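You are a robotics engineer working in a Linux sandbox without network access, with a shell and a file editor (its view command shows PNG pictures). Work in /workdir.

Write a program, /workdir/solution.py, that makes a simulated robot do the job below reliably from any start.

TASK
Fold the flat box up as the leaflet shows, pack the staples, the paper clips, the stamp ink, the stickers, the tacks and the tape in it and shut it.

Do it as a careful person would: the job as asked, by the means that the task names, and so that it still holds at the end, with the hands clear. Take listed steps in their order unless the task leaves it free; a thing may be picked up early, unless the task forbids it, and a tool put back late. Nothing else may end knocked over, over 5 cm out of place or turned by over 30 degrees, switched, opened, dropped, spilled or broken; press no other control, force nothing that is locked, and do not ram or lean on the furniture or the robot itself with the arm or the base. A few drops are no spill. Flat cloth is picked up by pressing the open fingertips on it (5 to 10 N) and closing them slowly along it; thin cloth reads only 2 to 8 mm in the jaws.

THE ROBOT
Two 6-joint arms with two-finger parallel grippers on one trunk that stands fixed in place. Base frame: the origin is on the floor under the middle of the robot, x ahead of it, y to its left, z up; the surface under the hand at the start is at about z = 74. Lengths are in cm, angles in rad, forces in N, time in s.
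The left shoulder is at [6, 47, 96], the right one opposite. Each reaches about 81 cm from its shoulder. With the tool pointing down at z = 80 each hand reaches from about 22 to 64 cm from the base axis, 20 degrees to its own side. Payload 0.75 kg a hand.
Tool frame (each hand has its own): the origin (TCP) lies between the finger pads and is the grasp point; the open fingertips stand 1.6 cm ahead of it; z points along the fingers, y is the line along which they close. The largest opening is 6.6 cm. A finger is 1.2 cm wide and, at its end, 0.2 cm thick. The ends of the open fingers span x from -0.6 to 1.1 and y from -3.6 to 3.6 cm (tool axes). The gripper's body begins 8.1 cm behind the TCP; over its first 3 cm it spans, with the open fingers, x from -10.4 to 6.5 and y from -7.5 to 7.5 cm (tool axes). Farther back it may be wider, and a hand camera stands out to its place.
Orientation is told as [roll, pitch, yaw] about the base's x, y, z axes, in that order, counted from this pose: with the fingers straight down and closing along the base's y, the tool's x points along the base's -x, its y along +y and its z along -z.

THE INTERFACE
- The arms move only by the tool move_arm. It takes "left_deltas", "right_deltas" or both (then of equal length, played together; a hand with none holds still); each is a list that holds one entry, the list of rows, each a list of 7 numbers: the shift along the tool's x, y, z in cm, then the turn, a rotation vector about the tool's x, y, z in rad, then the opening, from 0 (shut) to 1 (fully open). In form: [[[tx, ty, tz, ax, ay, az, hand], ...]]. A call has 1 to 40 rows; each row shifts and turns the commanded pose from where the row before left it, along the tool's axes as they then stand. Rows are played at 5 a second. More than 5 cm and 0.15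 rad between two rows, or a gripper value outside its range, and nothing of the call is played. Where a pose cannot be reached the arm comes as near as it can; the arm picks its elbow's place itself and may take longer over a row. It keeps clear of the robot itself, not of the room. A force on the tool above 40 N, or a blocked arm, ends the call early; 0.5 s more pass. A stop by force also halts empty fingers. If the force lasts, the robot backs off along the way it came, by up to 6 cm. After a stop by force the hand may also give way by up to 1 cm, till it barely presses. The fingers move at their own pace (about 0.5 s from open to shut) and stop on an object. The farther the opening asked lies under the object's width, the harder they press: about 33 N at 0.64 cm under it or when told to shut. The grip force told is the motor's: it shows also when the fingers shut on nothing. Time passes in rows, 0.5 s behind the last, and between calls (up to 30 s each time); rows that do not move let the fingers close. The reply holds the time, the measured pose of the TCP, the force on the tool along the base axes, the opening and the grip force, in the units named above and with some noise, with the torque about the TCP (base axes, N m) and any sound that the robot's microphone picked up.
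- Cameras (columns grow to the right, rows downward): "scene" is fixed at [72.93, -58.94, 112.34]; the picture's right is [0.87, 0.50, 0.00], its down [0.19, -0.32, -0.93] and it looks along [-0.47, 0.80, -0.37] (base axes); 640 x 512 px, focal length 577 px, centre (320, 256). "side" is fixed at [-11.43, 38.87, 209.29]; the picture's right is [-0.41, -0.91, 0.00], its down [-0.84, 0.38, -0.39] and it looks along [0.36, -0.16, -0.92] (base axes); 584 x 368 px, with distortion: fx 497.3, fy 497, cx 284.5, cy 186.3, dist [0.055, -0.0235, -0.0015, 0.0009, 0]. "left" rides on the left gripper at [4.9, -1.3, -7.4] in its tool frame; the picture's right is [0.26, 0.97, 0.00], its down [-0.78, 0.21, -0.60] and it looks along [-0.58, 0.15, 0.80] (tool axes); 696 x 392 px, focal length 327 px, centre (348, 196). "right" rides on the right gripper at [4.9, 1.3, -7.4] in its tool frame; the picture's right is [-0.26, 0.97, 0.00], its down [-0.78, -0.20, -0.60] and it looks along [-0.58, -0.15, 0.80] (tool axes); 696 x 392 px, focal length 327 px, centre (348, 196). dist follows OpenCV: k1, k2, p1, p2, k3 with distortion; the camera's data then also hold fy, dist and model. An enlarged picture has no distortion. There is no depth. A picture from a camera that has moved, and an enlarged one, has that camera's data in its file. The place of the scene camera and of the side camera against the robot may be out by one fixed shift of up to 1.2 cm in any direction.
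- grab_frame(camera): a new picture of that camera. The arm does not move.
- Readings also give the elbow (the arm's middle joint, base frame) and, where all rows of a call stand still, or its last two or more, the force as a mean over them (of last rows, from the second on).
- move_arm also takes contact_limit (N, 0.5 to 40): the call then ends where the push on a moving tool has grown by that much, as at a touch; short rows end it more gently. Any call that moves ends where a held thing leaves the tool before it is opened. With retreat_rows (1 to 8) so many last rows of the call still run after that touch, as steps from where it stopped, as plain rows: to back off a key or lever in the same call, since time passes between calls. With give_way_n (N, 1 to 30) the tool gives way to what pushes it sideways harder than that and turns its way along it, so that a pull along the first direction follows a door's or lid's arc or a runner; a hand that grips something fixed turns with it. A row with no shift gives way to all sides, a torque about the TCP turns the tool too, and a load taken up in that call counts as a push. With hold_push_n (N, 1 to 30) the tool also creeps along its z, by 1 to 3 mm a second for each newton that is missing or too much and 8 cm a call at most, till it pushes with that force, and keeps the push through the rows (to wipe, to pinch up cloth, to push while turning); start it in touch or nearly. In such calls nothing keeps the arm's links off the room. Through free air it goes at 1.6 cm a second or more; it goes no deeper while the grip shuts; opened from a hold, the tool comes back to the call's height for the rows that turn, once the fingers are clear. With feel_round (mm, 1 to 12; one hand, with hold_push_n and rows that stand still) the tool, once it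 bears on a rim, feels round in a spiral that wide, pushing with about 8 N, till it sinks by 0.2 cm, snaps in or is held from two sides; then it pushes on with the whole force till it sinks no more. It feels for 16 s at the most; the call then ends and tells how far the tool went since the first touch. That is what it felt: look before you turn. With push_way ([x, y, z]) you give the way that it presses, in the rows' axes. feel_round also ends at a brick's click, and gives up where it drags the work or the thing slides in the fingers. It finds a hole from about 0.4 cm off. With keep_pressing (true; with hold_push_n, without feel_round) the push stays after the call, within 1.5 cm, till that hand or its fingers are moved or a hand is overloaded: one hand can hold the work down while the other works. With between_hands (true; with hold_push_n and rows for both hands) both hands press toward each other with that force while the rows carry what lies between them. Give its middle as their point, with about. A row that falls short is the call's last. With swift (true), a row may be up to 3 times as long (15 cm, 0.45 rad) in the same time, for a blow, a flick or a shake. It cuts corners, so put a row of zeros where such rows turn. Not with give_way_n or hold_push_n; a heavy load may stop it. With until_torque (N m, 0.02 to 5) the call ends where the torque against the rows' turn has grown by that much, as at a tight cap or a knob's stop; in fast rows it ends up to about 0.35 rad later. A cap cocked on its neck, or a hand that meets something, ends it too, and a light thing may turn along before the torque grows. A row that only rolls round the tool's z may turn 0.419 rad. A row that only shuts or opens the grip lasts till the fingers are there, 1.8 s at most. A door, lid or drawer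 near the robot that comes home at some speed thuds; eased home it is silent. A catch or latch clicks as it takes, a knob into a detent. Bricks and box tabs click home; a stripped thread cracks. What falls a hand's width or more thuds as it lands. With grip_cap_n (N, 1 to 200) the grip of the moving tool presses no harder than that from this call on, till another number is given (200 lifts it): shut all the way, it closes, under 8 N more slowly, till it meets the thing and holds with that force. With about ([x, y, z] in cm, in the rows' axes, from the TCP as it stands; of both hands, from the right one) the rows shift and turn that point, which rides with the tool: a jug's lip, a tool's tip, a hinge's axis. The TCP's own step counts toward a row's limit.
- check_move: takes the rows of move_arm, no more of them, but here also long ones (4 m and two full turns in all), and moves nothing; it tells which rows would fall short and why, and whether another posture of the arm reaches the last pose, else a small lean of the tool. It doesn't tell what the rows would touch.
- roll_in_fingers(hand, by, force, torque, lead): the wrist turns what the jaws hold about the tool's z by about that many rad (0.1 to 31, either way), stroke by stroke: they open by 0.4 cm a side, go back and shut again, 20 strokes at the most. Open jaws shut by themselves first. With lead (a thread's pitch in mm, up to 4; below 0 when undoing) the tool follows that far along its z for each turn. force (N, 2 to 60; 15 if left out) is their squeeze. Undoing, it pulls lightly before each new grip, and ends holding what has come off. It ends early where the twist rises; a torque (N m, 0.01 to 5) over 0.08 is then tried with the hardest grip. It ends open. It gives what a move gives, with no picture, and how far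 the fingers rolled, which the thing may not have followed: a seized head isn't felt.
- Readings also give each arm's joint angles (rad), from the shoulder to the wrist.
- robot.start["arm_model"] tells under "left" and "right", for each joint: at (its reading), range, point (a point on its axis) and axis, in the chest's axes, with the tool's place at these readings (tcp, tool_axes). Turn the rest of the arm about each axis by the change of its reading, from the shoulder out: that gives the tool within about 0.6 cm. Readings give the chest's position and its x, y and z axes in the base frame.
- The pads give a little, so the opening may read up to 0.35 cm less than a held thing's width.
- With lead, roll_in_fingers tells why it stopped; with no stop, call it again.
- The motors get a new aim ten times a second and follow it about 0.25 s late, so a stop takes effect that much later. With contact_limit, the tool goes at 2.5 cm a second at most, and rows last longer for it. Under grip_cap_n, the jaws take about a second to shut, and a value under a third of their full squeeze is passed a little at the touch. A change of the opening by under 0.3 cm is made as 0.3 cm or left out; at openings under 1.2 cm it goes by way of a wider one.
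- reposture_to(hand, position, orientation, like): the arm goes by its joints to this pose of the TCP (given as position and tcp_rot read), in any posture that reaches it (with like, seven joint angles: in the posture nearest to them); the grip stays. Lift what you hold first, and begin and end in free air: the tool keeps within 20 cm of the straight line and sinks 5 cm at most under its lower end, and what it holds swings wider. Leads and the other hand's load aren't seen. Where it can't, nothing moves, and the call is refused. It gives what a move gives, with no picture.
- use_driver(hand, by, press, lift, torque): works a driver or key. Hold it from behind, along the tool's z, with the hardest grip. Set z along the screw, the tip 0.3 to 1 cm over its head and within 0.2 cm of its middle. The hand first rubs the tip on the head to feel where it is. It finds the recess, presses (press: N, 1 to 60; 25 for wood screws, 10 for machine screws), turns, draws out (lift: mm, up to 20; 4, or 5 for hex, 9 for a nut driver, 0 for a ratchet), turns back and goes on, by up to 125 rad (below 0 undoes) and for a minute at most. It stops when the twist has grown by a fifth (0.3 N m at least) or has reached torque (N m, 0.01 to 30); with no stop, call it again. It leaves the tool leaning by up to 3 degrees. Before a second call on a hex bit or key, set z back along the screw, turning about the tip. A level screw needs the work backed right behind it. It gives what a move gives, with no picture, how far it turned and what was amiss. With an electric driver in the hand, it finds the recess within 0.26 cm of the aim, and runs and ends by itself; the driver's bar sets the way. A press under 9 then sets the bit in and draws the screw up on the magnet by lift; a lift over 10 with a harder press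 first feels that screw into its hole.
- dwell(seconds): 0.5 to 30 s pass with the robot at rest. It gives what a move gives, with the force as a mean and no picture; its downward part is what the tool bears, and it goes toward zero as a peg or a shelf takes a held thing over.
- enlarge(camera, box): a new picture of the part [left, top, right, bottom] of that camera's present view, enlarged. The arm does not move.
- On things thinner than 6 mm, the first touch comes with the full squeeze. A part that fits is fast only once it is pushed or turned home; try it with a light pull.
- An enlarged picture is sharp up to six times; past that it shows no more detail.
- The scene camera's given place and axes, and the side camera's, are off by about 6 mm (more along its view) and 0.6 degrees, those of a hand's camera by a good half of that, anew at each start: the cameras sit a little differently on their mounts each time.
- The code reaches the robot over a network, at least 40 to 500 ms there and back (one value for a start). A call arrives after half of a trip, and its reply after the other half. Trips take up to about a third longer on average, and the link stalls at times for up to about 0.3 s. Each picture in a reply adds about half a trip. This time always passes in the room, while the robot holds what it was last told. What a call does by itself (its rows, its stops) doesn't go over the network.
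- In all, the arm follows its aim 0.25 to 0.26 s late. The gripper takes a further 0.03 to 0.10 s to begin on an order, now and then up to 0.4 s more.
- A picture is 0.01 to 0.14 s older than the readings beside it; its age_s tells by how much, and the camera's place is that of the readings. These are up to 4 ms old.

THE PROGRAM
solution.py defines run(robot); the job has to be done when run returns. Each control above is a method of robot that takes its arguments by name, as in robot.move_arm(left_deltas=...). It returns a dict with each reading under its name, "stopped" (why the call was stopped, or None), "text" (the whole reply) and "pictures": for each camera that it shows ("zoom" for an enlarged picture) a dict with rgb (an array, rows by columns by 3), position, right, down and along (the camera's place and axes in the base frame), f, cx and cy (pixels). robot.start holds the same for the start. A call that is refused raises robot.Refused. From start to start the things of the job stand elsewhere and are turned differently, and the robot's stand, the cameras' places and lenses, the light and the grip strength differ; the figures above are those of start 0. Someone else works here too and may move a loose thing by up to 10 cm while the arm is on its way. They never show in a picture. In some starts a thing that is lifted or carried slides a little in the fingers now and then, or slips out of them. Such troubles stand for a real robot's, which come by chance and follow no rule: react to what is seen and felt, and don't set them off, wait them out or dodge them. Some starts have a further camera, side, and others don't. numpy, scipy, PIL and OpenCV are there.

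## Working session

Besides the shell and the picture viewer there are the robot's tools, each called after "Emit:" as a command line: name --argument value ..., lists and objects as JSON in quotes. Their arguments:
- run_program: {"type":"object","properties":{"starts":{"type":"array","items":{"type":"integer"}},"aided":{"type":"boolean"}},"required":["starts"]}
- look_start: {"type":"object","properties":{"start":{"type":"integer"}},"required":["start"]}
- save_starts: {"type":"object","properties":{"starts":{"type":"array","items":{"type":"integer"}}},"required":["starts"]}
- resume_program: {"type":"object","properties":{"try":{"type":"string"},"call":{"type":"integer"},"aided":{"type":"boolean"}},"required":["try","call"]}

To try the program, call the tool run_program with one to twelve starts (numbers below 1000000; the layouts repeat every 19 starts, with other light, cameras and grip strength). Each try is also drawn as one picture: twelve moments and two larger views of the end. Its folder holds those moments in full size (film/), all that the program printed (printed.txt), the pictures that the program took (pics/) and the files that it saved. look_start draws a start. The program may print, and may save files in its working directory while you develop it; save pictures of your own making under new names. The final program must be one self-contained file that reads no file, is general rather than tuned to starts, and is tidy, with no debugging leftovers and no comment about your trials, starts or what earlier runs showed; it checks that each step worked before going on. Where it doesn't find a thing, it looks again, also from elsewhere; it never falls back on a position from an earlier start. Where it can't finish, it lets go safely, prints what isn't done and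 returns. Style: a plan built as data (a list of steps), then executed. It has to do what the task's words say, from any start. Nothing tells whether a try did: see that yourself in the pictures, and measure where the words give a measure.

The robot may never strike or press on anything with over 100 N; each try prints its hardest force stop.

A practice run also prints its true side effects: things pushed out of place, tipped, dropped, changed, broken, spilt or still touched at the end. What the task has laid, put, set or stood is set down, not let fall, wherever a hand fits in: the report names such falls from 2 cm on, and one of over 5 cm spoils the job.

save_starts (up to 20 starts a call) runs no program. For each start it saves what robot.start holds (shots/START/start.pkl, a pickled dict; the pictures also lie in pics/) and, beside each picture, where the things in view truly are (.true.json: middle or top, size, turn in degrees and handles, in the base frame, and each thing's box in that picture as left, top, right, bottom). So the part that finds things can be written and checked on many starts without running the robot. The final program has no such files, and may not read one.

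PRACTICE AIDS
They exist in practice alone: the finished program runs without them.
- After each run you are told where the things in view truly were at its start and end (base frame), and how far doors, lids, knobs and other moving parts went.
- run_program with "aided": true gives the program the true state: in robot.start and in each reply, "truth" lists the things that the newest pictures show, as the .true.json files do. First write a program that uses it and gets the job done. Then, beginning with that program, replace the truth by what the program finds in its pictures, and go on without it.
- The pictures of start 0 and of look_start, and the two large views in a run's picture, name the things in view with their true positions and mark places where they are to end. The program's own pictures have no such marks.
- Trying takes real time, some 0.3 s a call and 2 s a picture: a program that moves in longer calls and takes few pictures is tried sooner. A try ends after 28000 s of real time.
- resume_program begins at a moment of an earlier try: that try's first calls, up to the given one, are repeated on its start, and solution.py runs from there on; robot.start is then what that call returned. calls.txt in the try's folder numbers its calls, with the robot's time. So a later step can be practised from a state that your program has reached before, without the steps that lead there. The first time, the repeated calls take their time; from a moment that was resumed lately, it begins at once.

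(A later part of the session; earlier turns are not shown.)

```bash
cd /workdir && cat src/80_steps.py
```

```text
# ---------------------------------------------------------------- the steps

class Job:
    """The robot and all that is known of the things."""

    def __init__(self, robot):
        self.rig = Rig(robot)
        self.left, self.right, self.room = self.rig.left, self.rig.right, self.rig.room
        self.box, self.views, self.matches, self.goods = None, [], [], {}

    @property
    def above(self):
        return self.box.above if self.box else TABLE + 14

    def other(self, arm):
        return self.right if arm is self.left else self.left

    def let_go(self):
        """Opens the fingers and draws both hands out of the work; a thing that is still held is set down first."""
        for arm in (self.right, self.left):
            arm.push = Arm.push
            try:
                point, axes = forward(arm.side, arm.goal)
                if arm.carrying and arm.reading("opening") > 1.5:
                    with suppress(Trouble):
                        arm.move((np.r_[point[:2], TABLE + 2], axes), contact_limit=8)
                    point = arm.pose()[0]
                arm.carrying = False
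                if point[2] < self.above + 6:
                    arm.grip(max(arm.opening, min(arm.reading("opening") + 2, SPAN)), grip_cap_n=200)
                    arm.move(backed(forward(arm.side, arm.goal), 6))
                arm.park(self.above)
            except Trouble:
                arm.resync()


class Step:
    """Something to get done: what the hands need room for, how it is looked at, when it is done, and one try at it."""

    tries, tried, touched = 4, 0, False

    def needs(self, box):
        return []

    def look(self, job):
        pass


class FindBlank(Step):
    name, tries = "find the flat box", 3

    def done(self, job):
        return job.box is not None

    def attempt(self, job):
        job.views = [overlook(arm, *OVERLOOKS[arm.side][self.tried]) for arm in (job.left, job.right)]
        scene = View(job.rig.robot.grab_frame(camera="scene")["pictures"]["scene"])
        box, fit = max(map(spot_blank, [*job.views, scene]), key=lambda found: found[1])
        if fit < 0.3:
            raise Trouble("the flat box is not in view")
        job.room.leaflet = leaning_board(box.edges()[0][:, 0].max() - 1, box.origin[1] + 6, 0, 25)
        job.right.park()
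        matches = []
        for arm in (job.left, job.right):
            for q in lookouts(arm, box, 6):
                view = look_from(arm, q, box.above)
                rim = lock_on_blank(view, spot_blank(view, box)[0])
                job.views.append(view)
                if len(rim[0]) > 25:
                    matches.append((view, rim))
                    misfits = calibrate(job.rig, box, matches)
            arm.park()
        while len(matches) > 9 and misfits.max() > 1.3:
            del matches[int(misfits.argmax())]
            misfits = calibrate(job.rig, box, matches)
        log('misfits',misfits,[len(m[1][0]) for m in matches])
        if len(matches) < 7 or misfits.max() > 1.5 + 0.4 * self.tried:
            raise Trouble("the pictures of the flat box do not agree")
        job.box, job.matches = box, matches


class FindSurroundings(Step):
    name, tries = "find the leaflet and the tray", 3

    def done(self, job):
        return job.room.table is not None

    def attempt(self, job):
        box, room = job.box, job.room
        foot = room.leaflet[0] + [0, (0, -12, 12)[self.tried], 0]
        places = stations(job.left, [foot + [6, 0, 9]], (34, 42), box.above, list(product(range(-60, 61, 15), (-25, -10), (0,))))
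        places.sort(key=lambda q: forward("left", q)[0][1])
        job.views += [look_from(job.left, places[int(share * len(places))], box.above) for share in (0.05, 0.5, 0.95) if places]
        job.left.park()
        job.views.append(overlook(job.right, *OVERLOOKS["right"][1 + self.tried]))
        job.right.park()
        for view in job.views:
            view.point, view.axes = view.arm.camera(view.joints)
        room.tray, leaflet = find_tray(job.views), find_leaflet(box, job.views)
        if room.tray is None or (leaflet is None and self.tried < self.tries - 1):
            raise Trouble("the tray or the leaflet is not in view")
        room.leaflet = leaflet or room.leaflet
        corners = [room.tray[0] + room.tray[1][:, :2] @ (TRAY_HALF * signs) for signs in product((1, -1), repeat=2)]
        corners += [leaflet[0] + k * 20 * leaflet[1][:, 1] + 12 * X for k in (1, -1) if leaflet]
        room.table, job.views = ConvexHull(np.r_[corners, box.edges()[0]][:, :2]).equations, []


class FeelHeight(Step):
    """Pictures tell poorly how far the fingers are from the table: a few touches settle that."""

    name, tries = "feel how high the box lies", 2
    TOUCHES = (("right", 52, 5), ("right", 62, 40), ("left", 52, 40), ("left", 50, 0), ("left", 28, 0), ("left", 32, -40))

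    def done(self, job):
        return not job.matches

    def attempt(self, job):
        touches = []
        for side, far, lean in self.TOUCHES:
            arm = job.rig.arms[side]
            pose = touch_pose(arm, job.box, far, lean)
            if pose:
                job.other(arm).park()
                touches.append(touch(arm, job.box, pose))
        calibrate(job.rig, job.box, job.matches, touches)
        job.matches = []


class Raise(Step):
    """Creases a flap and leaves it standing."""

    tries = 9
    FLAPS = {  # A place on the crease, the way out, the width; the angle that is enough, and how far it is bent for that.
        "left side": ((-10.15, 0), (-1, 0), 5.35, 83, 154),
        "right side": ((10.15, 0), (1, 0), 5.35, 83, 154),
        "inner wall": ((0, -14.65), (0, -1), 5.15, 10, 40),
        "left lid wing": ((-9.7, 23), (-1, 0), 4.55, 87, 164),
        "right lid wing": ((9.7, 23), (1, 0), 4.55, 87, 164),
        "lid flap": ((0, 30.45), (0, 1), 4.5, 50, 106),
    }

    def __init__(self, flap):
        self.name, self.flap = f"raise the {flap}", flap
        *self.shape, self.enough, self.to = self.FLAPS[flap]

    def angle(self, box):
        return box.bend[self.flap] if box.bend[self.flap] > 12 else 0

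    def needs(self, box):
        return [("left", [Flap(box, *self.shape, sense).key_poses(self.angle(box)) for sense in (1, -1)])]

    def look(self, job):
        inspect(job.left, job.box, [self.flap], [self.flap] * self.touched)

    def done(self, job):
        return job.box.bend[self.flap] >= self.enough

    def attempt(self, job):
        box, arm, angle = job.box, job.left, self.angle(job.box)
        flap = min((Flap(box, *self.shape, sense) for sense in (1, -1)), key=lambda flap: arm.effort(flap.key_poses(angle)))
        hinge, box.creased = flap.hinge.copy(), box.creased | {self.flap}
        flap.name,flap.hinge0=self.flap,hinge.copy() #dev
        arm.begin(flap.key_poses(angle), SPAN, box.above)
        if angle > self.enough - 12:
            self.to += 5
        reached = lever(arm, flap, angle, 0.4) if angle < 30 else fold(arm, flap, angle, 0.4, self.to)
        box.origin = box.at((flap.hinge - hinge) * [1, 1, 0])
        box.bend[self.flap] = max(rest_after(reached or 0), angle)


class MakeWay(Raise):
    """Raises a flap before its turn if the box cannot otherwise be slid to where a later step needs it."""

    def __init__(self, flap, later):
        super().__init__(flap)
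        self.later, self.wanted = later, None

    def look(self, job):
        if self.wanted is None:
            self.wanted = best_places(job.room, job.box, [self.later])[1].max(initial=-1) < 0.8
        if self.wanted:
            super().look(job)

    def needs(self, box):
        return super().needs(box) if self.wanted else []

    def done(self, job):
        return not self.wanted or super().done(job)


class TurnEar(Step):
    def __init__(self, hand, end):
        self.ear, self.side, self.signs = f"{hand} {end} ear", f"{hand} side", (HANDED[hand], -1 if end == "front" else 1)
        self.name = f"turn in the {self.ear}"

    def needs(self, box):
        upright = box.in_state(box.state)
        upright.bend[self.side] = max(upright.bend[self.side], 78)
        return [("left", [ear_path(upright, *self.signs, sense)[::4] for sense in (1, -1)])]

    def look(self, job):
        inspect(job.left, job.box, [self.ear], [self.ear, self.side], 0.45 if self.done(job) else 0.13)

    def done(self, job):
        return job.box.bend[self.ear] > 68

    def attempt(self, job):
        box, arm = job.box, job.left
        sense = min((1, -1), key=lambda k: arm.effort(ear_path(box, *self.signs, k)[::4]))
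        path = ear_path(box, *self.signs, sense)
        arm.begin(path, 4.5, box.above)
        pinch(arm, path[0], 4.5)
        box.creased |= {self.ear}
        arm.move(*path[1:], turn=0.147)
        arm.hold(3)
        arm.move(*[on_ear(box, *self.signs, sense, a, 80) for a in np.linspace(154, 90, 7)[1:]], on_ear(box, *self.signs, sense, 90, 92), turn=0.147)
        arm.grip(3.0)
        box.bend[self.ear] = 86


class RaiseFrontWall(Step):
    """The left hand holds the box down while the right one creases the front wall."""

    name = "raise the front wall"
    PANELS = ["front wall", "wall top", "inner wall"]

    @staticmethod
    def lifts(box):
        return [lift_path(box, u, sense) for u in (-7, -2, 3) for sense in (-1, 1)]

    def needs(self, box):
        return [("left", [[on_floor(box, 0, 3.5, -X)]]), ("right", [path[1::4] for path in self.lifts(box)])]

    def look(self, job):
        inspect(job.left, job.box, ["front wall"], self.PANELS * self.touched, 0.2)

    def done(self, job):
        return job.box.bend["front wall"] > 28

    @staticmethod
    def hold_box(job):
        pose = on_floor(job.box, 0, 3.5, -X)
        job.left.begin([pose], SPAN, job.above)
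        hold_down(job.left, pose, 20)
        job.left.push = Arm.push

    def attempt(self, job):
        box, right = job.box, job.right
        *path, back, off, away = roomiest(right, box, self.lifts(box))
        self.hold_box(job)
        right.begin(path, 0, box.above)
        right.move(path[0])
        right.settle()
        box.creased |= set(self.PANELS)
        right.move(*path[1:3], step=1.5)
        say('under',right,box) #dev
        right.move(*path[3:6], step=1.5)
        say('half',right,box) #dev
        right.move(*path[6:], step=1.5)
        right.hold(2)
        say('up',right,box) #dev
        right.move(back, off, away)
        box.bend["front wall"] = 45
        right.park(box.above)


class RollInnerWall(RaiseFrontWall):
    """The left hand holds the box down while the right one rolls the inner wall over the ears; then the left one presses it shut."""

    name, closed = "roll the inner wall over the ears", False

    def needs(self, box):
        return [("left", [[on_floor(box, 0, 3.5, -X)]]), ("right", [roll_path(box)[::3]]), ("left", [pinch_path(box)[::5]])]

    def done(self, job):
        return self.closed and job.box.bend["front wall"] > 75

    def attempt(self, job):
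        box, left, right = job.box, job.left, job.right
        (*path, lifted, away), closing = roll_path(box), pinch_path(box)
        self.hold_box(job)
        right.begin(path, path[0][2], box.above)
        right.move(path[0])
        right.settle()
        right.move(*path[1:4], step=1.5)
        say('up',right,box) #dev
        for pose, (_, (out, up)) in zip(path[4:], ROLL):
            right.push = (box.axes @ [0, -out, up], 0.0)
            right.move(pose, step=0.5)
            say('roll',right,box) #dev
        box.bend.update({"front wall": 90, "wall top": 85, "inner wall": 90})
        left.begin(closing, closing[0][2], box.above - 1)
        left.move(closing[0])
        left.settle()
        left.move(*closing[1:3], step=0.7)
        say('down',left,box) #dev
        left.move(closing[3], step=0.4)
        say('2.2',left,box) #dev
        right.push = Arm.push
        right.move(lifted, away)
        left.move(*closing[4:], step=0.3)
        say('0.9',left,box) #dev
        left.grip(0)
        say('pinched',left,box) #dev
        self.closed = 0.5 < left.reading("opening") < 1.6
        right.park(box.above)
        if self.closed and job.rig.clicks < 2:
            left.grip(1.5)
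            seat_tabs(left, box, 7, 14)
        if not self.closed:
            box.bend.update({"front wall": 52, "wall top": 30, "inner wall": 60})
        left.grip(4)


class ClickTabs(Step):
    name = "click the inner wall's tabs home"
    PLACES = ((0, 12), (5.6, 14), (-5.6, 14), (0, 18))

    def needs(self, box):
        return [("left", [[astride_front(box, u, -8.35, 0.8, 3, lean) for u, lean in self.PLACES[:3]]])]

    def look(self, job):
        if self.tried and not self.done(job):
            inspect(job.left, job.box, ["front wall"], ["front wall"])

    def done(self, job):
        return job.rig.clicks >= 2

    def attempt(self, job):
        box, arm, (u, lean) = job.box, job.left, self.PLACES[self.tried]
        arm.begin([astride_front(box, u, -8.35, 0.8, 0)], 3.5, box.above)
        seat_tabs(arm, box, u, lean)
        arm.grip(3.5)


class Pack(Step):
    """Sets one of the goods in the box; what the left hand cannot reach, the right one first brings nearer."""

    tries = 7

    def __init__(self, good):
        self.name, self.good = f"pack the {good}", good

    def needs(self, box):
        slot = box.at(*GOODS[self.good][2], CARD)
        return [("left", [[backed(pose, 9), pose] for pose in (grasp(slot, box.yaw + turn, 0, 5) for turn in (0, 180))])]

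    def others(self, job):
        return [good for good in job.goods.values() if good.name != self.good]

    def spot(self, job, view):
        """Notes the goods that a picture shows well; tells whether this step's own is among them."""
        seen = {name: spot_good(job.room, job.box, view, name) for name in GOODS}
        job.goods.update({name: found[0] for name, found in seen.items() if found and found[1] > 0.72})
        log('[',seen[self.good] and f'{seen[self.good][1]:.2f}',']',end=' ')
        return seen[self.good] is not None and seen[self.good][1] > 0.72

    def look_at(self, job, place, turn):
        arm = job.left if np.linalg.norm((place - SHOULDER["left"])[:2]) < 59 else job.right
        job.other(arm).park(job.above)
        places = stations(arm, [place], (22, 27) if turn == 0 else (30, 36), job.above)

        def cost(q):
            away, eye = np.abs(q - arm.goal).max(), arm.camera(q - arm.offset)[0]
            return 0.3 * away + 2 * (turn > 0 and away < 0.4) - 3 * unit(eye - place)[2]

        return bool(places) and self.spot(job, look_from(arm, min(places, key=cost), job.above))

    def look(self, job):
        if not self.touched:
            inspect(job.left, job.box, ["base"])
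        last = job.goods[self.good].place if self.good in job.goods else job.room.tray[0]
        tray, box = job.room.tray[0], job.box.origin
        around = [last, last, box, (box + tray) / 2, tray, box + 14 * X, box - 14 * X, tray + 14 * X, tray - 14 * X, tray - 14 * Y, box + 20 * Y]
        for turn, place in enumerate(around):
            if self.look_at(job, place, turn):
                found = job.goods[self.good].place
                if np.linalg.norm(found - place) < 6 or self.look_at(job, found, 0):
                    return
        job.goods.pop(self.good, None)
        raise Trouble(f"the {self.good} cannot be found")

    def done(self, job):
        return job.goods[self.good].inside(job.box)

    def attempt(self, job):
        good, others = job.goods[self.good], self.others(job)
        direct = packing(job.rig, job.box, good, others)
        arm = job.left if direct else job.right
        taking, putting, width = direct or handing(job.rig, job.box, good, others)
        job.other(arm).park(job.above)
        arm.begin([backed(taking, 6), taking], SPAN, job.above)
        arm.move((*backed(taking, 5)[:2], SPAN))
        arm.settle()
        if not self.spot(job, arm.picture()) or np.linalg.norm(job.goods[self.good].place - good.place) > 1.0:
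            return
        arm.move(backed((taking[0] + job.goods[self.good].place - good.place, *taking[1:]), 3))
        take(arm, (taking[0] + job.goods[self.good].place - good.place, *taking[1:]), width)
        job.goods[self.good].place = good.place + (putting[0] - taking[0]) * [1, 1, 0]
        put(arm, putting, width, job.above if direct else TABLE + 8)


class StandLid(Step):
    """The right hand holds the box while the left one lifts the lid by a wing and then carries it over from behind."""

    name, tries = "stand the back wall up with the lid", 3
    SCOOP = ((8, 0, 40), (18, 2, 40), (30, 4, 35), (46, 8, 25), (62, 12, 15), (78, 16, 10), (88, 22, 10), (90, 34, 10))

    @staticmethod
    def holds(box):
        return [[backed(pose, 7), pose] for pose in (on_side(box, -1, -3, 45, sense) for sense in (1, -1))]

    @staticmethod
    def lifts(box):
        return [[on_wing(box, 1, lift, sense) for lift in range(0, 71, 10)] for sense in (1, -1)]

    def scoops(self, box):
        paths = [[behind_lid(box, *state, sense) for state in self.SCOOP] for sense in (1, -1)]
        return [[(path[0][0] + box.axes @ [0, 3.5, 0.3], *path[0][1:]), *path] for path in paths]

    def needs(self, box):
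        return [("right", self.holds(box)), ("left", [path[::2] for path in self.lifts(box)]), ("left", [path[::2] for path in self.scoops(box)])]

    def look(self, job):
        inspect(job.left, job.box, ["lid", "left side"], ["back wall", "lid"] * self.touched)

    def done(self, job):
        return job.box.bend["back wall"] > 35

    def attempt(self, job):
        box, left, right = job.box, job.left, job.right
        hold, box.creased = right.easiest(self.holds(box)), box.creased | {"back wall", "lid"}
        right.begin(hold, 3.5, TABLE + 14)
        right.move((*hold[0][:2], 3.5))
        pinch(right, hold[1], 3.5)
        if box.bend["back wall"] < 15:
            lift = left.easiest(self.lifts(box))
            left.begin([backed(lift[0], 5), *lift], 3.5, TABLE + 12)
            left.move((*backed(lift[0], 5)[:2], 3.5))
            pinch(left, lift[0], 3.5)
            left.move(*lift)
            left.hold(4)
            left.move(*lift[-2:2:-1])
            left.grip(3.5)
            left.move(backed(lift[3][:2], 6))
            say('lifted',left,box) #dev
        scoop = left.easiest(self.scoops(box))
        left.begin(scoop, 0, TABLE + 19)
        left.move(*scoop)
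        left.hold(4)
        left.move(*scoop[-2:3:-1])
        left.shift(box.axes @ [0, 4, 4])
        box.bend.update({"back wall": 53, "lid": 14})
        right.grip(3.5)
        right.move(hold[0][:2])
        right.park(TABLE + 14)


class ShutLid(Step):
    """The left hand brings the lid down while the right one tucks its flap in behind the front wall."""

    name = "shut the lid"
    OVER = ((40, 12), (45, 20), (55, 35), (70, 42), (85, 50), (90, 58), (90, 68))

    def overs(self, box):
        paths = [[astride_lid(box, *state, sense) for state in self.OVER] for sense in (1, -1)]
        return [[(path[0][0] + box.axes @ [0, 9, 0], *path[0][1:]), *path] for path in paths]

    @staticmethod
    def tucks(box):
        return [[from_front(box, place, sense) for place in ((-11, 5), (-9.1, 3.5), (-12.5, 10), (-6.9, 6.4))] for sense in (1, -1)]

    def needs(self, box):
        return [("left", [path[::2] for path in self.overs(box)]), ("right", self.tucks(box))]

    def look(self, job):
        inspect(job.left, job.box, ["lid", "front wall"], ["back wall", "lid"] * self.touched)

    def done(self, job):
        return job.box.bend["back wall"] > 80 and job.box.bend["lid"] > 84

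    def attempt(self, job):
        box, left, right = job.box, job.left, job.right
        tucks, overs = self.tucks(box), self.overs(box)
        tuck, over = right.easiest(tucks), left.easiest(overs)
        front, back = 1 if tuck is tucks[0] else -1, 1 if over is overs[0] else -1
        right.begin(tuck, 0, TABLE + 10)
        right.move(tuck[0])
        right.settle()
        right.move(tuck[1])
        left.begin(over, SPAN, box.above)
        left.move(over[0])
        left.settle()
        left.move(*over[1:])
        right.move(*[from_front(box, place, front) for place in ((-12, 5.5), (-12.5, 10), on_flap(68, 35))])
        right.settle()
        say('ready',right,box) #dev
        right.move(*[from_front(box, on_flap(68, bend), front) for bend in (60, 75, 90, 102, 113)], step=0.5)
        say('in',right,box) #dev
        angles = np.linspace(68, 81, 13)[1:]
        job.rig.together([astride_lid(box, 90, angle + 1, back) for angle in angles],
                         [from_front(box, np.clip(on_flap(angle, 113), [-9, 6.4], [-6.9, 99]), front) for angle in angles])
        say('down',right,box) #dev
        right.move(from_front(box, (-12, 9), front))
        left.move(astride_lid(box, 90, 93, back), step=0.4)
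        left.hold(3)
        say('home',left,box) #dev
        left.move(astride_lid(box, 90, 50, back))
        box.bend.update({"back wall": 90, "lid": 90, "lid flap": 87})
        left.rise(TABLE + 15)
        right.park(TABLE + 12)
        left.hold(5)
```

```bash
cd /workdir && cat src/90_run.py src/40_blank.py dev.py exp.py build.sh logs.sh
```

```text
# ---------------------------------------------------------------- the plan

def make_plan():
    left_side = Raise("left side")
    return [
        FindBlank(),
        FindSurroundings(),
        FeelHeight(),
        Raise("right side"),
        MakeWay("right lid wing", left_side),
        left_side,
        TurnEar("left", "front"),
        TurnEar("left", "back"),
        TurnEar("right", "back"),
        TurnEar("right", "front"),
        Raise("inner wall"),
        RaiseFrontWall(),
        RollInnerWall(),
        ClickTabs(),
        Raise("left lid wing"),
        Raise("right lid wing"),
        Raise("lid flap"),
        *[Pack(good) for good in GOODS],
        Raise("left lid wing"),
        Raise("right lid wing"),
        StandLid(),
        ShutLid(),
    ]


def carry_out(job, steps):
    """Tries the first of the steps until it is seen to be done; tells what stands in its way, or None."""
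    step, slides, margin, trouble = steps[0], 0, 0.8, "it did not come about"
    while True:
        try:
            step.look(job)
            report(job,step) #dev
            if step.done(job):
                return None
            if step.tried >= step.tries:
                return trouble
            move = slides < 3 and step.needs(job.box) and better_place(job.rig, job.box, steps, margin)
            if job.box:
                job.box.views = ()
            if move:
                slides += 1
                job.right.park(job.above)
                slide(job.left, job.box, move)
                continue
            step.touched = True
            step.attempt(job)
        except (Trouble, job.rig.robot.Refused) as error:
            trouble, margin = str(error), margin + 1
            log('\n  !! TROUBLE',trouble) #dev
            job.let_go()
            if step.tried >= step.tries:
                return trouble
        step.tried, slides = step.tried + 1, 0


def run(robot):
    job, plan = Job(robot), make_plan()
    for index, step in enumerate(plan):
        trouble = carry_out(job, plan[index:])
        if trouble:
            print(f"Could not {step.name}: {trouble}. Not done: {'; '.join(later.name for later in plan[index:])}.")
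            break
    else:
        print("The box is folded, packed and shut.")
    job.let_go()
# ---------------------------------------------------------------- the box

# The box's own axes: x across it (to its right side), y from the front wall to the lid, z up,
# from the middle of its underside. Each panel: its parent, a point and the way of its crease, its outline.
CARD = 0.3


def mirrored(half):
    return half + [(-x, y) for x, y in half[::-1]]


PANELS = {
    "base": (None, None, None, mirrored([(10.15, -8.65), (10.15, 8.65)])),
    "front wall": ("base", (0, -8.65), (-1, 0), mirrored([(10.3, -14.05), (10.3, -8.65)])),
    "wall top": ("front wall", (0, -14.05), (-1, 0), mirrored([(9.9, -14.65), (9.9, -14.05)])),
    "inner wall": ("wall top", (0, -14.65), (-1, 0),
                   mirrored([(3.8, -19.8), (4.0, -20.1), (7.2, -20.1), (7.4, -19.8), (9.6, -19.8), (9.9, -14.65)])),
    "back wall": ("base", (0, 8.65), (1, 0), mirrored([(10.2, 8.65), (10.2, 14.05)])),
    "lid": ("back wall", (0, 14.05), (1, 0), mirrored([(9.8, 14.05), (9.8, 30.45)])),
    "lid flap": ("lid", (0, 30.45), (1, 0), mirrored([(9.25, 30.45), (8.1, 34.95)])),
}
SIDE = [(10.15, -8.4), (15.5, -8.4), (15.5, 8.4), (10.15, 8.4)]
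EAR = [(10.45, 8.4), (15.3, 8.4), (15.3, 12.4), (14.35, 14.36), (10.45, 14.36)]
WING = [(9.8, 14.7), (10.6, 14.9), (11.6, 15.5), (12.5, 16.5), (13.5, 18), (14.25, 19.65), (14.25, 28), (9.8, 29.75)]
for hand, s in HANDED.items():
    PANELS[f"{hand} side"] = ("base", (s * 10.15, 0), (0, -s), [(s * x, y) for x, y in SIDE][::s])
    PANELS[f"{hand} lid wing"] = ("lid", (s * 9.7, 0), (0, -s), [(s * x, y) for x, y in WING][::s])
    for end, t in (("front", -1), ("back", 1)):
        PANELS[f"{hand} {end} ear"] = (f"{hand} side", (0, t * 8.25), (t, 0), [(s * x, t * y) for x, y in EAR][::s * t])
CREASES = list(PANELS)[1:]


def trace(corners, step=0.7):
    """Points round a panel, corners included, and the way that its edge runs at each."""
    points, ways = [], []
    for a, b in zip(corners, np.roll(corners, -1, 0)):
        count = int(np.linalg.norm(b - a) / step) + 1
        points += [a + share * (b - a) for share in np.arange(count) / count]
        ways += [unit(b - a)] * count
    return np.array(points), np.array(ways)


TRACES = [trace(np.c_[panel[3], np.zeros(len(panel[3]))]) for panel in PANELS.values()]
EDGE, EDGE_WAY = (np.concatenate(part) for part in zip(*TRACES))
OWNER = np.concatenate([[index] * len(points) for index, (points, _) in enumerate(TRACES)])
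CUTS = np.flatnonzero(np.diff(OWNER)) + 1


class Box:
    """Where the box stands and how far each crease is bent."""

    views = ()  # The pictures that have shown it so, since it was last touched.
    creased = frozenset()  # The creases that have been worked on.

    def __init__(self, x, y, z, yaw, bends=(0.0,) * len(CREASES)):
        self.origin, self.yaw, self.bend = np.array([x, y, z], float), yaw, dict(zip(CREASES, bends))

    @property
    def axes(self):
        return rot(Z, self.yaw)

    @property
    def state(self):
        return np.array([*self.origin[:2], self.yaw, *self.bend.values()])

    def in_state(self, state):
        return Box(*state[:2], self.origin[2], state[2], state[3:])

    def take_state(self, state):
        self.origin[:2], self.yaw, self.bend = state[:2], state[2], dict(zip(CREASES, state[3:]))

    def bounds(self):
        """The least and the greatest state: an ear can be turned outwards by raising its side, other creases stay flat till worked."""
        ears = [name.endswith("ear") and PANELS[name][0] in self.creased for name in CREASES]
        most = [125 if name in self.creased else 8 * ear for name, ear in zip(CREASES, ears)]
        return np.r_[[-np.inf] * 3, -60 * np.array(ears)], np.r_[[np.inf] * 3, most]

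    def at(self, *point):
        return self.origin + np.squeeze(np.array(point, float)) @ self.axes.T

    def place(self, pose):
        """A pose in the box's axes, told in the robot's."""
        return (self.at(pose[0]), self.axes @ pose[1], *pose[2:])

    def edges(self):
        """The points round all panels as they now stand, the ways of their edges, and their panels' normals."""
        frames = {"base": (self.axes, self.origin + Z * CARD / 2)}
        for name, angle in self.bend.items():
            parent, point, way, _ = PANELS[name]
            (axes, origin), point, turn = frames[parent], np.array([*point, 0]), spin(np.radians(angle) * np.array([*way, 0]))
            frames[name] = axes @ turn, origin + axes @ (point - turn @ point)
        axes, origins = (np.array(part)[OWNER] for part in zip(*frames.values()))
        return np.einsum("nij,nj->ni", axes, EDGE) + origins, np.einsum("nij,nj->ni", axes, EDGE_WAY), axes[:, :, 2]

    def panels(self):
        return np.split(self.edges()[0], CUTS)

    def slopes(self):
        """How the points round the panels move with each number of the state."""
        points = self.edges()[0]
        return np.stack([self.in_state(self.state + step).edges()[0] - points for step in np.eye(len(self.state)) * 0.01], 1) * 100

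    @property
    def above(self):
        """A height at which the hand passes over the box."""
        return max(self.edges()[0][:, 2].max() + 4.5, self.origin[2] + 9)


# ---- dev helpers
import pickle, time, copy, glob as _glob, traceback
np.set_printoptions(precision=2,suppress=True,linewidth=220)
def log(*a,**k):
    with open('log.txt','a') as f: print(*a,file=f,**k)
TRUTH={}; LAST={}; KEEP={}
SHORT={'front wall':'FW','wall top':'WT','inner wall':'IW','back wall':'BW','lid':'LID','lid flap':'FLAP','left side':'LS','right side':'RS','left front ear':'LFE','right front ear':'RFE','left back ear':'LBE','right back ear':'RBE','left lid wing':'LW','right lid wing':'RW'}
def truth(r):
    T={t['name']:t for t in r.get('truth') or []}; TRUTH.update(T); return T
def true_state(r):
    T=truth(r); t=TRUTH.get('flat box')
    if not t: return None
    yaw=t['yaw']; ps=[(t2['pivot'],PANELS[n[9:]][1]) for n,t2 in T.items() if n[9:] in ('front wall','back wall','left side','right side')]
    if ps and abs(t['tilt'])<2 and 'flat box' in T:
        yaw+=np.clip(np.mean([(np.degrees(np.arctan2(*(np.array(P[:2])-t['centre'][:2])[::-1])-np.arctan2(p[1],p[0]))-yaw+180)%360-180 for P,p in ps]),-0.5,0.5)
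    return np.array([*t['centre'][:2],74.]),yaw
def to_mine(p):
    K=KEEP['T']; return K[0]+K[1]@(np.r_[p[:2],74]-K[2])
def say(tag,arm,box=None):
    r=arm.rig.last; T=truth(r); p,R=arm.pose(); tip=p+R@[TIP_X,0,TIP_Z]
    if box is not None: tip=box.axes.T@(tip-box.origin)
    b=T.get('flat box')
    db=b and box.axes.T@(to_mine(b['centre'])-box.origin)
    log(f"\n   {tag} {tip[1]:.1f},{tip[2]:.1f} F={arm.reading('contact_force')[1]:.0f},{arm.reading('contact_force')[2]:.0f} o={arm.reading('opening'):.1f}",
        f"db={db[0]:.1f},{db[1]:.1f},{b['tilt']:.0f}" if b and (np.abs(db[:2]).max()>0.35 or b['tilt']>2) else '',' '.join(f"{SHORT[n[9:]]}={t['now']:.0f}" for n,t in T.items() if 'now' in t and abs(t['now']-LAST.get(n,0))>2.9),end=' ')
    for n,t in T.items():
        if 'now' in t and abs(t['now']-LAST.get(n,0))>2.9: LAST[n]=t['now']
def tell(tag,arm,flap):
    E=[flap.finger(arm,w) for w in (1,-1)]; T=truth(arm.rig.last); t=T.get('flat box '+flap.name); b=T.get('flat box'); h=''
    if b: h=f" h={(to_mine(b['centre'])+flap.box.axes@flap.hinge0-flap.box.at(flap.hinge))@flap.box.axes@flap.out:.1f}"
    return f"| {tag} o={arm.reading('opening'):.1f} F={arm.reading('contact_force')[2]:.0f} a={t and round(t['now'])}{h}"+(' STOP' if arm.adrift else '')
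def report(job,step):
    D=job.rig.robot; box=job.box; s=f"\n#{D.n} {' '.join(step.name.replace('the ','').replace('turn in ','').replace('raise ','').split()[:3])}/{step.tried}"
    ts=true_state(job.rig.last)
    if box:
        s+=f" {box.origin[0]:.1f},{box.origin[1]:.1f},{box.yaw:.0f}"
        if ts:
            if 'T' not in KEEP or isinstance(step,FeelHeight) and step.tried: KEEP['T']=(box.origin.copy(),rot(Z,box.yaw-ts[1]),ts[0],box.yaw-ts[1]); s+=f' gauge {box.origin-ts[0]} {box.yaw-ts[1]:.1f}'
            e=box.origin-to_mine(ts[0]); s+=f" err={e[0]:.1f},{e[1]:.1f},{box.yaw-ts[1]-KEEP['T'][3]:.1f}" if np.abs(e[:2]).max()>0.25 or abs(box.yaw-ts[1]-KEEP['T'][3])>1.2 else ''
        own=[getattr(step,k,None) for k in ('flap','ear')]+(['front wall','wall top','inner wall'] if isinstance(step,RaiseFrontWall) else ['back wall','lid'] if isinstance(step,(StandLid,ShutLid)) else [])
        now=truth(job.rig.last)
        for n,a in box.bend.items():
            t=now.get('flat box '+n)
            if n in own or (t and abs(t['now']-a)>9 and n not in ('wall top','inner wall')): s+=f" {SHORT[n]}={a:.0f}"+(f"({t['now']:.0f})" if t else '')
        if isinstance(step,Pack) and step.good in job.goods:
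            g=job.goods[step.good]; t=now.get(step.good); s+=f" good={np.round(g.place,1)} {g.yaw%180:.0f} {g.size if tuple(g.size)!=GOODS[g.name][0] else ''}"
            if t: s+=f" e={np.round(g.place-to_mine(t['centre']),1)[:2]} {(g.yaw-t['yaw']+90)%180-90:.0f}"
        if isinstance(step,FindSurroundings) and job.room.tray:
            f,A=job.room.leaflet; s+=f" leaflet {np.round(f[:2],1)} yaw {np.degrees(np.arctan2(-A[0,1],A[1,1])):.1f} lean {np.degrees(np.arcsin(-A[2,0])):.0f}"
            for n in ('flat box leaflet','grey goods tray'):
                if n in TRUTH: s+=f" true {np.round(to_mine(TRUTH[n]['centre'])[:2]-(9.65*rot(Z,TRUTH[n]['yaw']+90)[:2,0] if 'leaf' in n else 0),1)} {TRUTH[n]['yaw']}"
    log(s,end=' ')
class Dev:
    """Counts calls."""
    def __init__(s,robot,n=0): s.__dict__.update(r=robot,n=n,states={})
    def __getattr__(s,k):
        f=getattr(s.r,k)
        if k in ('start','Refused'): return f
        def g(**a):
            s.n+=1
            r=f(**a); truth(r)
            for l in r.get('text','').split('\n'):
                if any(w in l.lower() for w in ('heard','out of reach','stopped')): log(f'<<#{s.n} {l.replace("approached as far as the arm can","").split("; the comm")[0].split("(the readings")[0][:130]}>>',end=' ')
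            return r
        return g
def snapshot(job,plan,index):
    rig=job.rig; D,last,lens=rig.robot,rig.last,[a.lens for a in (job.left,job.right)]
    if job.views or job.matches: return
    rig.robot=rig.last=None
    for a in (job.left,job.right):
        for k in ('colour','light','warmth','card'): a.lens.__dict__.pop(k,None)
    views=job.box.views if job.box else ()
    if job.box: job.box.views=()
    D.states[D.n]=_dump((job,plan,index,KEEP,TRUTH)); rig.robot,rig.last=D,last
    if job.box: job.box.views=views
    pickle.dump(D.states,open('states.pkl','wb'))
import io
class _P(pickle.Pickler):
    def persistent_id(s,o): return o.__name__ if isinstance(o,type) and globals().get(o.__name__) is o and o.__module__==Job.__module__ else None
class _U(pickle.Unpickler):
    def persistent_load(s,n): return globals().get(n,Step)
def _dump(o): f=io.BytesIO(); _P(f).dump(o); return f.getvalue()
def load_job(tr,n=None):
    S=pickle.load(open(_glob.glob(f'/workdir/runs/{tr}/states.pkl')[0],'rb')); n=min(S) if n is None else n
    return _U(io.BytesIO(S[n])).load()
def zoom(rig,P,half,cam='scene'):
    v=KEEP.get(cam) or View(rig.robot.grab_frame(camera=cam)['pictures'][cam]); u=v.project(np.array(P,float)); W,H=v.size
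    w=half*v.focal/((np.array(P)-v.point)@v.axes[:,2]); h=w*H/W; u=np.clip(u,[w,h],[W-w,H-h])
    rig.robot.enlarge(camera=cam,box=[int(max(0,u[0]-w)),int(max(0,u[1]-h)),int(min(W,u[0]+w)),int(min(H,u[1]+h))])
def dev_run(robot,resume=None,until=None):
    if resume:
        job,old,first,K,T=load_job(*resume); KEEP.update(K); TRUTH.update(T); job.rig.robot,job.rig.last=Dev(robot,resume[1]),robot.start
        plan=make_plan(); job.__dict__.setdefault('matches',[])
        if not job.box.creased: job.box.creased=frozenset(n for n,a in job.box.bend.items() if a>12)
        for o in old:
            if type(o) is Step: o.name='raise the front wall'
        first=[i for i,p in enumerate(plan) if p.name==old[first].name][[i for i,p in enumerate(old) if p.name==old[first].name].index(first)]
    else: job,plan,first=Job(Dev(robot)),make_plan(),0; truth(robot.start)
    try:
        for index,step in list(enumerate(plan))[first:]:
            snapshot(job,plan,index); log(f' @{job.rig.robot.n}',end=' ')
            if until and until(step): return job
            trouble=carry_out(job,plan[index:])
            if trouble: log('\nFAILED',step.name,trouble); break
        else: log('\nALL DONE')
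        job.let_go()
    except SystemExit: pass
    except Exception: log(traceback.format_exc())
    log('t',job.rig.last['t']); return job
def run(robot):
    dev_run(robot,resume=("095_start13",351) if robot.start["t"]>1 else None, until=lambda step: robot.start["t"]>1 and step.name=="raise the left lid wing")
#!/bin/bash
cd /workdir; cat src/*.py dev.py exp.py > solution.py; python3 -c "import solution"
#!/bin/bash
# usage: logs.sh N [width] [tail] -> logs of the newest N runs
for d in $(ls -d /workdir/runs/* | tail -${1:-1}); do echo; echo "=== $d  $(tail -1 $d/printed.txt | cut -c1-120)"; cut -c1-${2:-330} $d/log.txt | grep -v '^\s*$' | tail -${3:-200}; done
```

```bash
cd /workdir && cat src/50_looking.py src/75_placing.py
```

```text
# ---------------------------------------------------------------- looking round

SLANTS = list(product(range(-120, 121, 30), (-15, 5, 25), (-25, 0, 25)))
OVERLOOKS = {"left": [(27, 30, 109, 18), (34, 14, 106, 10), (34, 48, 108, 10)],
             "right": [(28, -14, 109, 18), (34, -20, 106, 0), (34, -36, 108, 10), (28, -2, 104, 10)]}


def stations(arm, targets, distances, floor, slants=SLANTS):
    """The postures above a height from which the hand's camera sees one of the targets over the fingers."""
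    (place, turned), found = arm.bracket, []
    for target, far, (yaw, pitch, roll) in product(targets, distances, slants):
        axes = rot(Z, yaw) @ rot(Y, pitch) @ rot(X, roll) @ DOWN
        pose = target - far * axes @ turned @ unit([0, -0.25, 1]) - axes @ place, axes
        q = (postures(arm.side, *pose) or [None])[0]
        if within_limits(q, 0.15) and q[4] > 0.35 and hull(pose)[:, 2].min() > floor and arm.rig.room.clearance(hull(pose)).min() > 1.5:
            found.append(q)
    return found


def look_from(arm, q, floor):
    """A picture from a posture, or from as near to it as the arm gets."""
    with suppress(Trouble):
        arm.travel(q, floor, SPAN)
    return arm.picture()


def overlook(arm, x, y, z, pitch):
    return look_from(arm, postures(arm.side, np.array([x, y, z], float), rot(Y, pitch) @ DOWN)[0], z - 12)


def lookouts(arm, box, count):
    """Postures, as unlike as can be, from which the hand's camera sees much of the flat blank's rim."""
    edges, found = box.edges(), []
    for q in stations(arm, [box.at(0, y, 0) for y in (-12, -3, 8, 20)], (24, 31, 38), box.above):
        camera = arm.camera(q - arm.offset)
        rim = skyline(arm.lens, edges, camera)[1]
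        found.append((np.sum(np.linalg.norm(rim[arm.unhidden(q, rim)] - camera[0], axis=1) ** -0.5), q, camera[1]))
    found = sorted(found, key=lambda item: -item[0])[:max(len(found) // 2, count)]
    chosen = found[:1]
    while found and len(chosen) < count:
        chosen.append(max(found, key=lambda item: min(np.linalg.norm(item[2] - other[2]) + np.linalg.norm(item[1][:3] - other[1][:3])
                                                      for other in chosen)))
    tour, left = [arm.goal], [item[1] for item in chosen]
    while left:
        tour.append(left.pop(int(np.argmin([np.abs(q - tour[-1]).max() for q in left]))))
    return tour[1:]


def leaning_board(x, y, yaw, lean):
    return np.array([x, y, TABLE]), rot(Z, yaw) @ rot(Y, lean)


def find_leaflet(box, views):
    """The leaning plane beyond the blank on which the views agree about the leaflet's brown drawings, or None."""
    brown = [view.card * (1 - cv2.dilate(view.cover(box.panels()), np.ones((11, 11), np.uint8))) for view in views]

    def votes(plane, step):
        foot, axes = leaning_board(plane[0], box.origin[1], *plane[1:])
        along, up = np.meshgrid(np.arange(-20, 35, step), np.arange(1, 28, step))
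        points = foot + np.dstack([0 * up, along, up]) @ axes.T
        seen = np.array([view.read_at(image, points) for view, image in zip(views, brown)])
        return np.clip(np.clip(seen, 0, 1).sum(0) - 1 + 2 * np.clip(seen, -1, 0).sum(0), 0, None) * step ** 2, along

    def score(plane, step=0.5):
        return votes(plane, step)[0].sum() * (1 - ((plane[2] - 30) / 40) ** 2)

    planes = product(box.edges()[0][:, 0].max() + np.arange(-4, 25, 1.5), (-12, -6, 0, 6, 12), (20, 30, 40))
    start = np.array(max(planes, key=lambda plane: score(plane, 1.5)))
    ways = np.array([[1, 0, 0], [0.4, 3, 0], [-1, 0, 4]])
    found, best = climb(lambda shares: score(start + shares @ ways), np.zeros(3), np.ones(3), 0.1)
    if best < 60:
        return None
    plane = start + found @ ways
    (weight, along), (foot, axes) = votes(plane, 0.5), leaning_board(plane[0], box.origin[1], *plane[1:])
    return foot + axes[:, 1] * np.percentile(along[weight > 0.1], [2, 98]).mean(), axes


def find_tray(views):
    """The middle and the axes of the dark tray under the coloured goods, or None."""
    dark, gaudy = [], []
    for view in views:
        hue, strength, value = cv2.split(cv2.cvtColor(view.colour, cv2.COLOR_RGB2HSV))
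        free = view.arm.unhidden(view.joints + view.arm.offset, GRID.reshape(-1, 3)).reshape(GRID.shape[:2])
        bright = np.float32((strength > 0.35) & (value > 0.3) & ((hue > 100) | (hue < 12)))
        gaudy.append(view.read_at(bright, GRID + Z * 2) * free)
        dark.append(view.read_at(np.where(view.card > 0.5, -1, 1 - 2 * ramp(view.light, 0.5, 0.6)) * (view.light > 0.22), GRID + Z) * free)
    evidence = np.sum(dark, 0) / np.maximum(np.abs(dark).sum(0), 1)
    allowed = cv2.blur(np.max(gaudy, 0), (19, 19)) * 19 ** 2 > 12
    fit, x, y, yaw = best_fit(evidence, [TRAY_HALF * [(1, 1), (-1, 1), (-1, -1), (1, -1)]], range(0, 180, 3), allowed)
    log('tray',round(fit,2),x,y,yaw)
    return (np.array([x, y, TABLE]), rot(Z, yaw)) if fit > 0.5 else None


def touch_pose(arm, box, far, lean):
    """A pose, about so far from the shoulder, in which the shut fingers rest on the flat blank or just before it; None if there is none."""
    room, found = arm.rig.room, []
    spots = [*product((-7, 0, 7), (-17.3, -11.3, -4, 4, 18, 26), [CARD]), *product((-21, -14, -7, 0, 7, 14), (-23, -27), [0])]
    for spot, turn in product(spots, (90, -90)):
        point = box.at(spot)
        out = point - SHOULDER[arm.side]
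        pose = by_tip(point, rot(Z, np.degrees(np.arctan2(out[1], out[0]))) @ rot(Y, -lean) @ rot(Z, turn) @ DOWN)
        free = min(room.support(point), room.off_tray(point) - 1, room.clearance(hull((*pose, 0))).min(), leeway(arm.side, *pose))
        if free > 1.5 and arm.posture_for([backed(pose, 6), pose]) is not None:
            found.append((abs(np.hypot(*out[:2]) - far) + 2 * arm.effort([pose]) + 4 * (spot[2] == 0), pose))
    return min(found, key=lambda item: item[0])[1] if found else None


def touch(arm, box, pose):
    """Lowers the shut fingers till they bear on what lies under a pose; tells the arm, its readings and the height that it touched."""
    arm.begin([pose], 0, box.above)
    arm.move((pose[0] + 1.6 * Z, pose[1]))
    for height in np.arange(0.8, -3, -0.4):
        arm.move((pose[0] + height * Z, pose[1]), step=0.3)
        if arm.reading("contact_force")[2] > 9:
            joints = arm.joints() - arm.offset
            arm.move(backed(pose, 4))
            return arm, joints, (pose[0] + pose[1] @ [TIP_X, 0, TIP_Z] - box.origin)[2]
    raise Trouble("nothing is felt where the table should be")


def inspect(arm, box, panels, worked=(), within=0.13):
    """Looks at the box until it is known to within so many cm where these panels are; the worked creases may have any angle."""
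    loose = [name for name in CREASES if name.endswith("ear") and PANELS[name][0] in worked]
    spread = np.array([3, 3, 6] + [40 if name in worked else 12 if name in loose else 5 if abs(box.bend[name]) > 8 else 1 for name in CREASES], float)
    watched = np.isin(OWNER, [list(PANELS).index(name) for name in panels])
    views, state = list(box.views), box.state
    known = refine_state(box, views, state, spread)[1]
    for turn in range(6):
        guess = box.in_state(state)
        edges, slopes = guess.edges(), guess.slopes()
        moment = np.einsum("nki,nli->kl", slopes[watched], slopes[watched]) / watched.sum()

        def doubt(known):
            return np.trace(np.linalg.solve(known, moment)) ** 0.5

        def cost(q):
            camera = arm.camera(q - arm.offset)
            kept, points, _, normals = skyline(arm.lens, edges, camera)
            slope = edge_slopes(arm.lens, points, normals, slopes[kept], camera)[arm.unhidden(q, points)]
            away = np.abs(q - arm.goal).max()
            return np.log(doubt(known + slope.T @ slope * EDGE_WEIGHT)) + 0.25 * away + 5 * (len(views) + turn > 0 and away < 0.3)

        if turn == 0 and not worked and doubt(known) < within + 0.05:
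            return
        target, height = edges[0][watched].mean(0), max(guess.above, box.above)
        nearest = max(22 if turn < 2 else 31, height - target[2] + 10)
        places = stations(arm, [target, (target + guess.at(0, 6, 2)) / 2], nearest + np.array([0, 7, 14]), height)
        if not places:
            break
        views.append(look_from(arm, min(sorted(places, key=lambda q: np.abs(q - arm.goal).max())[:200], key=cost), height))
        found, known, fit = refine_state(box, views, rough_state(box, views, spread, False), spread)
        wide=bool(fit<0.86) #dev
        if fit < 0.86:
            other = refine_state(box, views, rough_state(box, views, spread, True), spread)
            found, known, fit = other if other[2] > fit + 0.03 else (found, known, fit)
        surprise = np.max(np.abs(found - box.state) / np.r_[2.5, 2.5, 5, [15] * len(CREASES)])
        log(f'[{fit:.2f} {doubt(known):.2f}]' if fit<0.88 or turn>2 else '.',end='')
        if fit < 0.8:
            views, known = views[-1:] if len(views) > 1 else views, np.diag(spread ** -2)
        elif fit > 0.89 - 0.015 * turn and doubt(known) < within + 0.035 * turn and (len(views) > 1 or surprise < 1):
            box.take_state(found)
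            box.views = views[-3:]
            return
        else:
            state = found
    box.views = ()
    raise Trouble("the box is not seen clearly")


# ---------------------------------------------------------------- where the box has to stand

def carried(box, places, points):
    """Points that go with the box, for each of many places (x, y, yaw) of it; and the turns."""
    turns = Rotation.from_euler("z", places[:, 2:] - box.yaw, degrees=True).as_matrix()
    origins = np.c_[places[:, :2], np.full(len(places), box.origin[2])]
    return (np.asarray(points) - box.origin) @ turns.transpose(0, 2, 1) + origins[:, None], turns


def footing(room, box, places):
    """By how much the box, standing at each place, stays clear of other things and on the table."""
    base = carried(box, places, box.at(np.c_[PANELS["base"][3], np.zeros(4)]))[0]
    return np.minimum(room.clearance(carried(box, places, box.edges()[0][::3])[0]).min(1), room.support(base).min(1) + 2)


def elbow_room(room, box, needs, places):
    """By how much the hands, with the box at each place, stay within reach and clear of other things on their best paths."""
    def margin(side, path):
        points, turns = carried(box, places, [pose[0] for pose in path])
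        reach = leeway(side, points, turns[:, None] @ np.array([pose[1] for pose in path]))
        borne = np.where(points[..., 2] < TABLE + 2.5, room.support(points) + 3, np.inf)
        hands = carried(box, places, np.concatenate([hull(pose) for pose in path]))[0]
        return np.minimum(np.minimum(reach, borne).min(1), room.clearance(hands).min(1))

    return np.min([np.full(len(places), 9.0)] + [np.max([margin(side, path) for path in paths], 0) for side, paths in needs], 0)


def roomiest(arm, box, paths):
    """Of several paths that do the same, the one with the most room that the arm can follow."""
    def worth(path):
        return min(elbow_room(arm.rig.room, box, [(arm.side, [path])], box.state[None, :3])[0], 2.5) - 0.3 * arm.effort(path)

    return max(paths, key=worth)


def workable(rig, needs):
    return all(any(rig.arms[side].posture_for(path) is not None for path in paths) for side, paths in needs)


def rate_places(room, box, steps, places):
    """The places that will do for the first step, and that step's margin at each; those that also suit the next steps come first."""
    room_left = elbow_room(room, box, steps[0].needs(box), places)
    places, room_left = places[room_left > -1], room_left[room_left > -1]
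    if len(places):
        room_left = np.minimum(room_left, 1.5 * footing(room, box, places))
    worth = 4 * np.minimum(room_left, 1.5) + np.minimum(room_left, 4) - np.linalg.norm((places - box.state[:3]) * [0.1, 0.1, 0.05], axis=1)
    lasting = room_left.copy()
    for step in steps[1:]:
        still = lasting > 0
        if still.any():
            lasting[still] = np.minimum(lasting[still], elbow_room(room, box, step.needs(box), places[still]))
            worth += 0.4 * np.clip(lasting, 0, 2.5)
    order = np.argsort(-worth)
    order = order[room_left[order] > -1]
    return places[order], room_left[order]


def best_places(room, box, steps):
    rough = np.array(list(product(np.arange(22, 60, 1.0), np.arange(0, 50, 2.0), np.arange(-28, 29, 4.0))))
    places = rate_places(room, box, steps, rough[np.abs(rough - box.state[:3]).max(1) < 32])[0]
    if not len(places):
        return places, np.zeros(0)
    fine = np.array(list(product(np.arange(-0.75, 1, 0.25), (-1, 0, 1), (-2, -1, 0, 1, 2))))
    return rate_places(room, box, steps, np.r_[np.concatenate([place + fine for place in places[:3]]), places[3:300:3]])


def slide_path(rig, box, place):
    """The poses in which the left hand slides the box to a place, by a raised side or by pressing on its floor; None if it cannot."""
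    places = np.linspace(box.state[:3], place, 5)
    clear = footing(rig.room, box, places)
    if clear.min() < min(clear[0], clear[-1], 0.5) - 0.4:
        return None
    sides = [s for hand, s in HANDED.items() if box.bend[f"{hand} side"] > 70]
    pinches = [on_side(box, s, v, 0, sense) for s in sides for v in (3, -3) for sense in (1, -1)]
    presses = [on_floor(box, u, v, across) for u, v in ((0, 5), (5, 5), (-5, 5), (0, 14), (5, 0), (-5, 14)) for across in (X, -X, Y, -Y)
               if len(sides) < 2 or v > 9]
    for holds in (pinches, presses):
        paths = [[Box(x, y, box.origin[2], yaw).place(((pose[0] - box.origin) @ box.axes, box.axes.T @ pose[1], pose[2])) for x, y, yaw in places]
                 for pose in holds if elbow_room(rig.room, box, [("left", [[pose]])], places).min() > 0.5]
        efforts = [rig.left.effort(path) + 0.15 * np.linalg.norm(path[0][0] - box.at(0, 6, 0)) for path in paths]
        if paths and min(efforts) < np.inf:
            return paths[int(np.argmin(efforts))]
    return None


def slide(arm, box, path):
    pressing = path[0][2] > 0
    arm.begin(path, SPAN if pressing else 4.5, box.above)
    if pressing:
        hold_down(arm, path[0], 12)
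    else:
        pinch(arm, path[0], 4.5)
    start = arm.pose()
    with suppress(Trouble):
        arm.move(*path[1:], step=1.5, turn=0.05)
        for _ in range(2):
            (point, axes), (aim, aimed) = arm.pose(), forward(arm.side, arm.goal)
            arm.move((aim + (path[-1][0] - point) * [1, 1, 0], spin(Z * turn_of(path[-1][1] @ axes.T)) @ aimed))
    point, axes = arm.pose()
    turn = np.degrees(turn_of(axes @ start[1].T)[2])
    box.take_state(np.r_[(point + rot(Z, turn) @ (box.origin - start[0]))[:2], box.yaw + turn, box.state[3:]])
    arm.push = Arm.push
    arm.move((point + Z * pressing, axes))
    if not pressing:
        arm.grip(3.0)
    arm.rise(box.above)


def better_place(rig, box, steps, enough):
    """The path that slides the box to where the first of some steps needs it; None if it may stay."""
    needs = steps[0].needs(box)
    here = elbow_room(rig.room, box, needs, box.state[None, :3])[0] if workable(rig, needs) else -np.inf
    if here > enough:
        return None
    for place, margin in list(zip(*best_places(rig.room, box, steps)))[:150]:
        if margin > max(here + 0.4, -0.6) and workable(rig, steps[0].needs(box.in_state(np.r_[place, box.state[3:]]))):
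            path = slide_path(rig, box, place)
            if path:
                log(f'\n  slide {box.state[:3]} -> {place} margin {here:.1f} -> {margin:.1f}')
                return path
    if here < -0.6:
        raise Trouble("there is no room for the hands")
    return None
```

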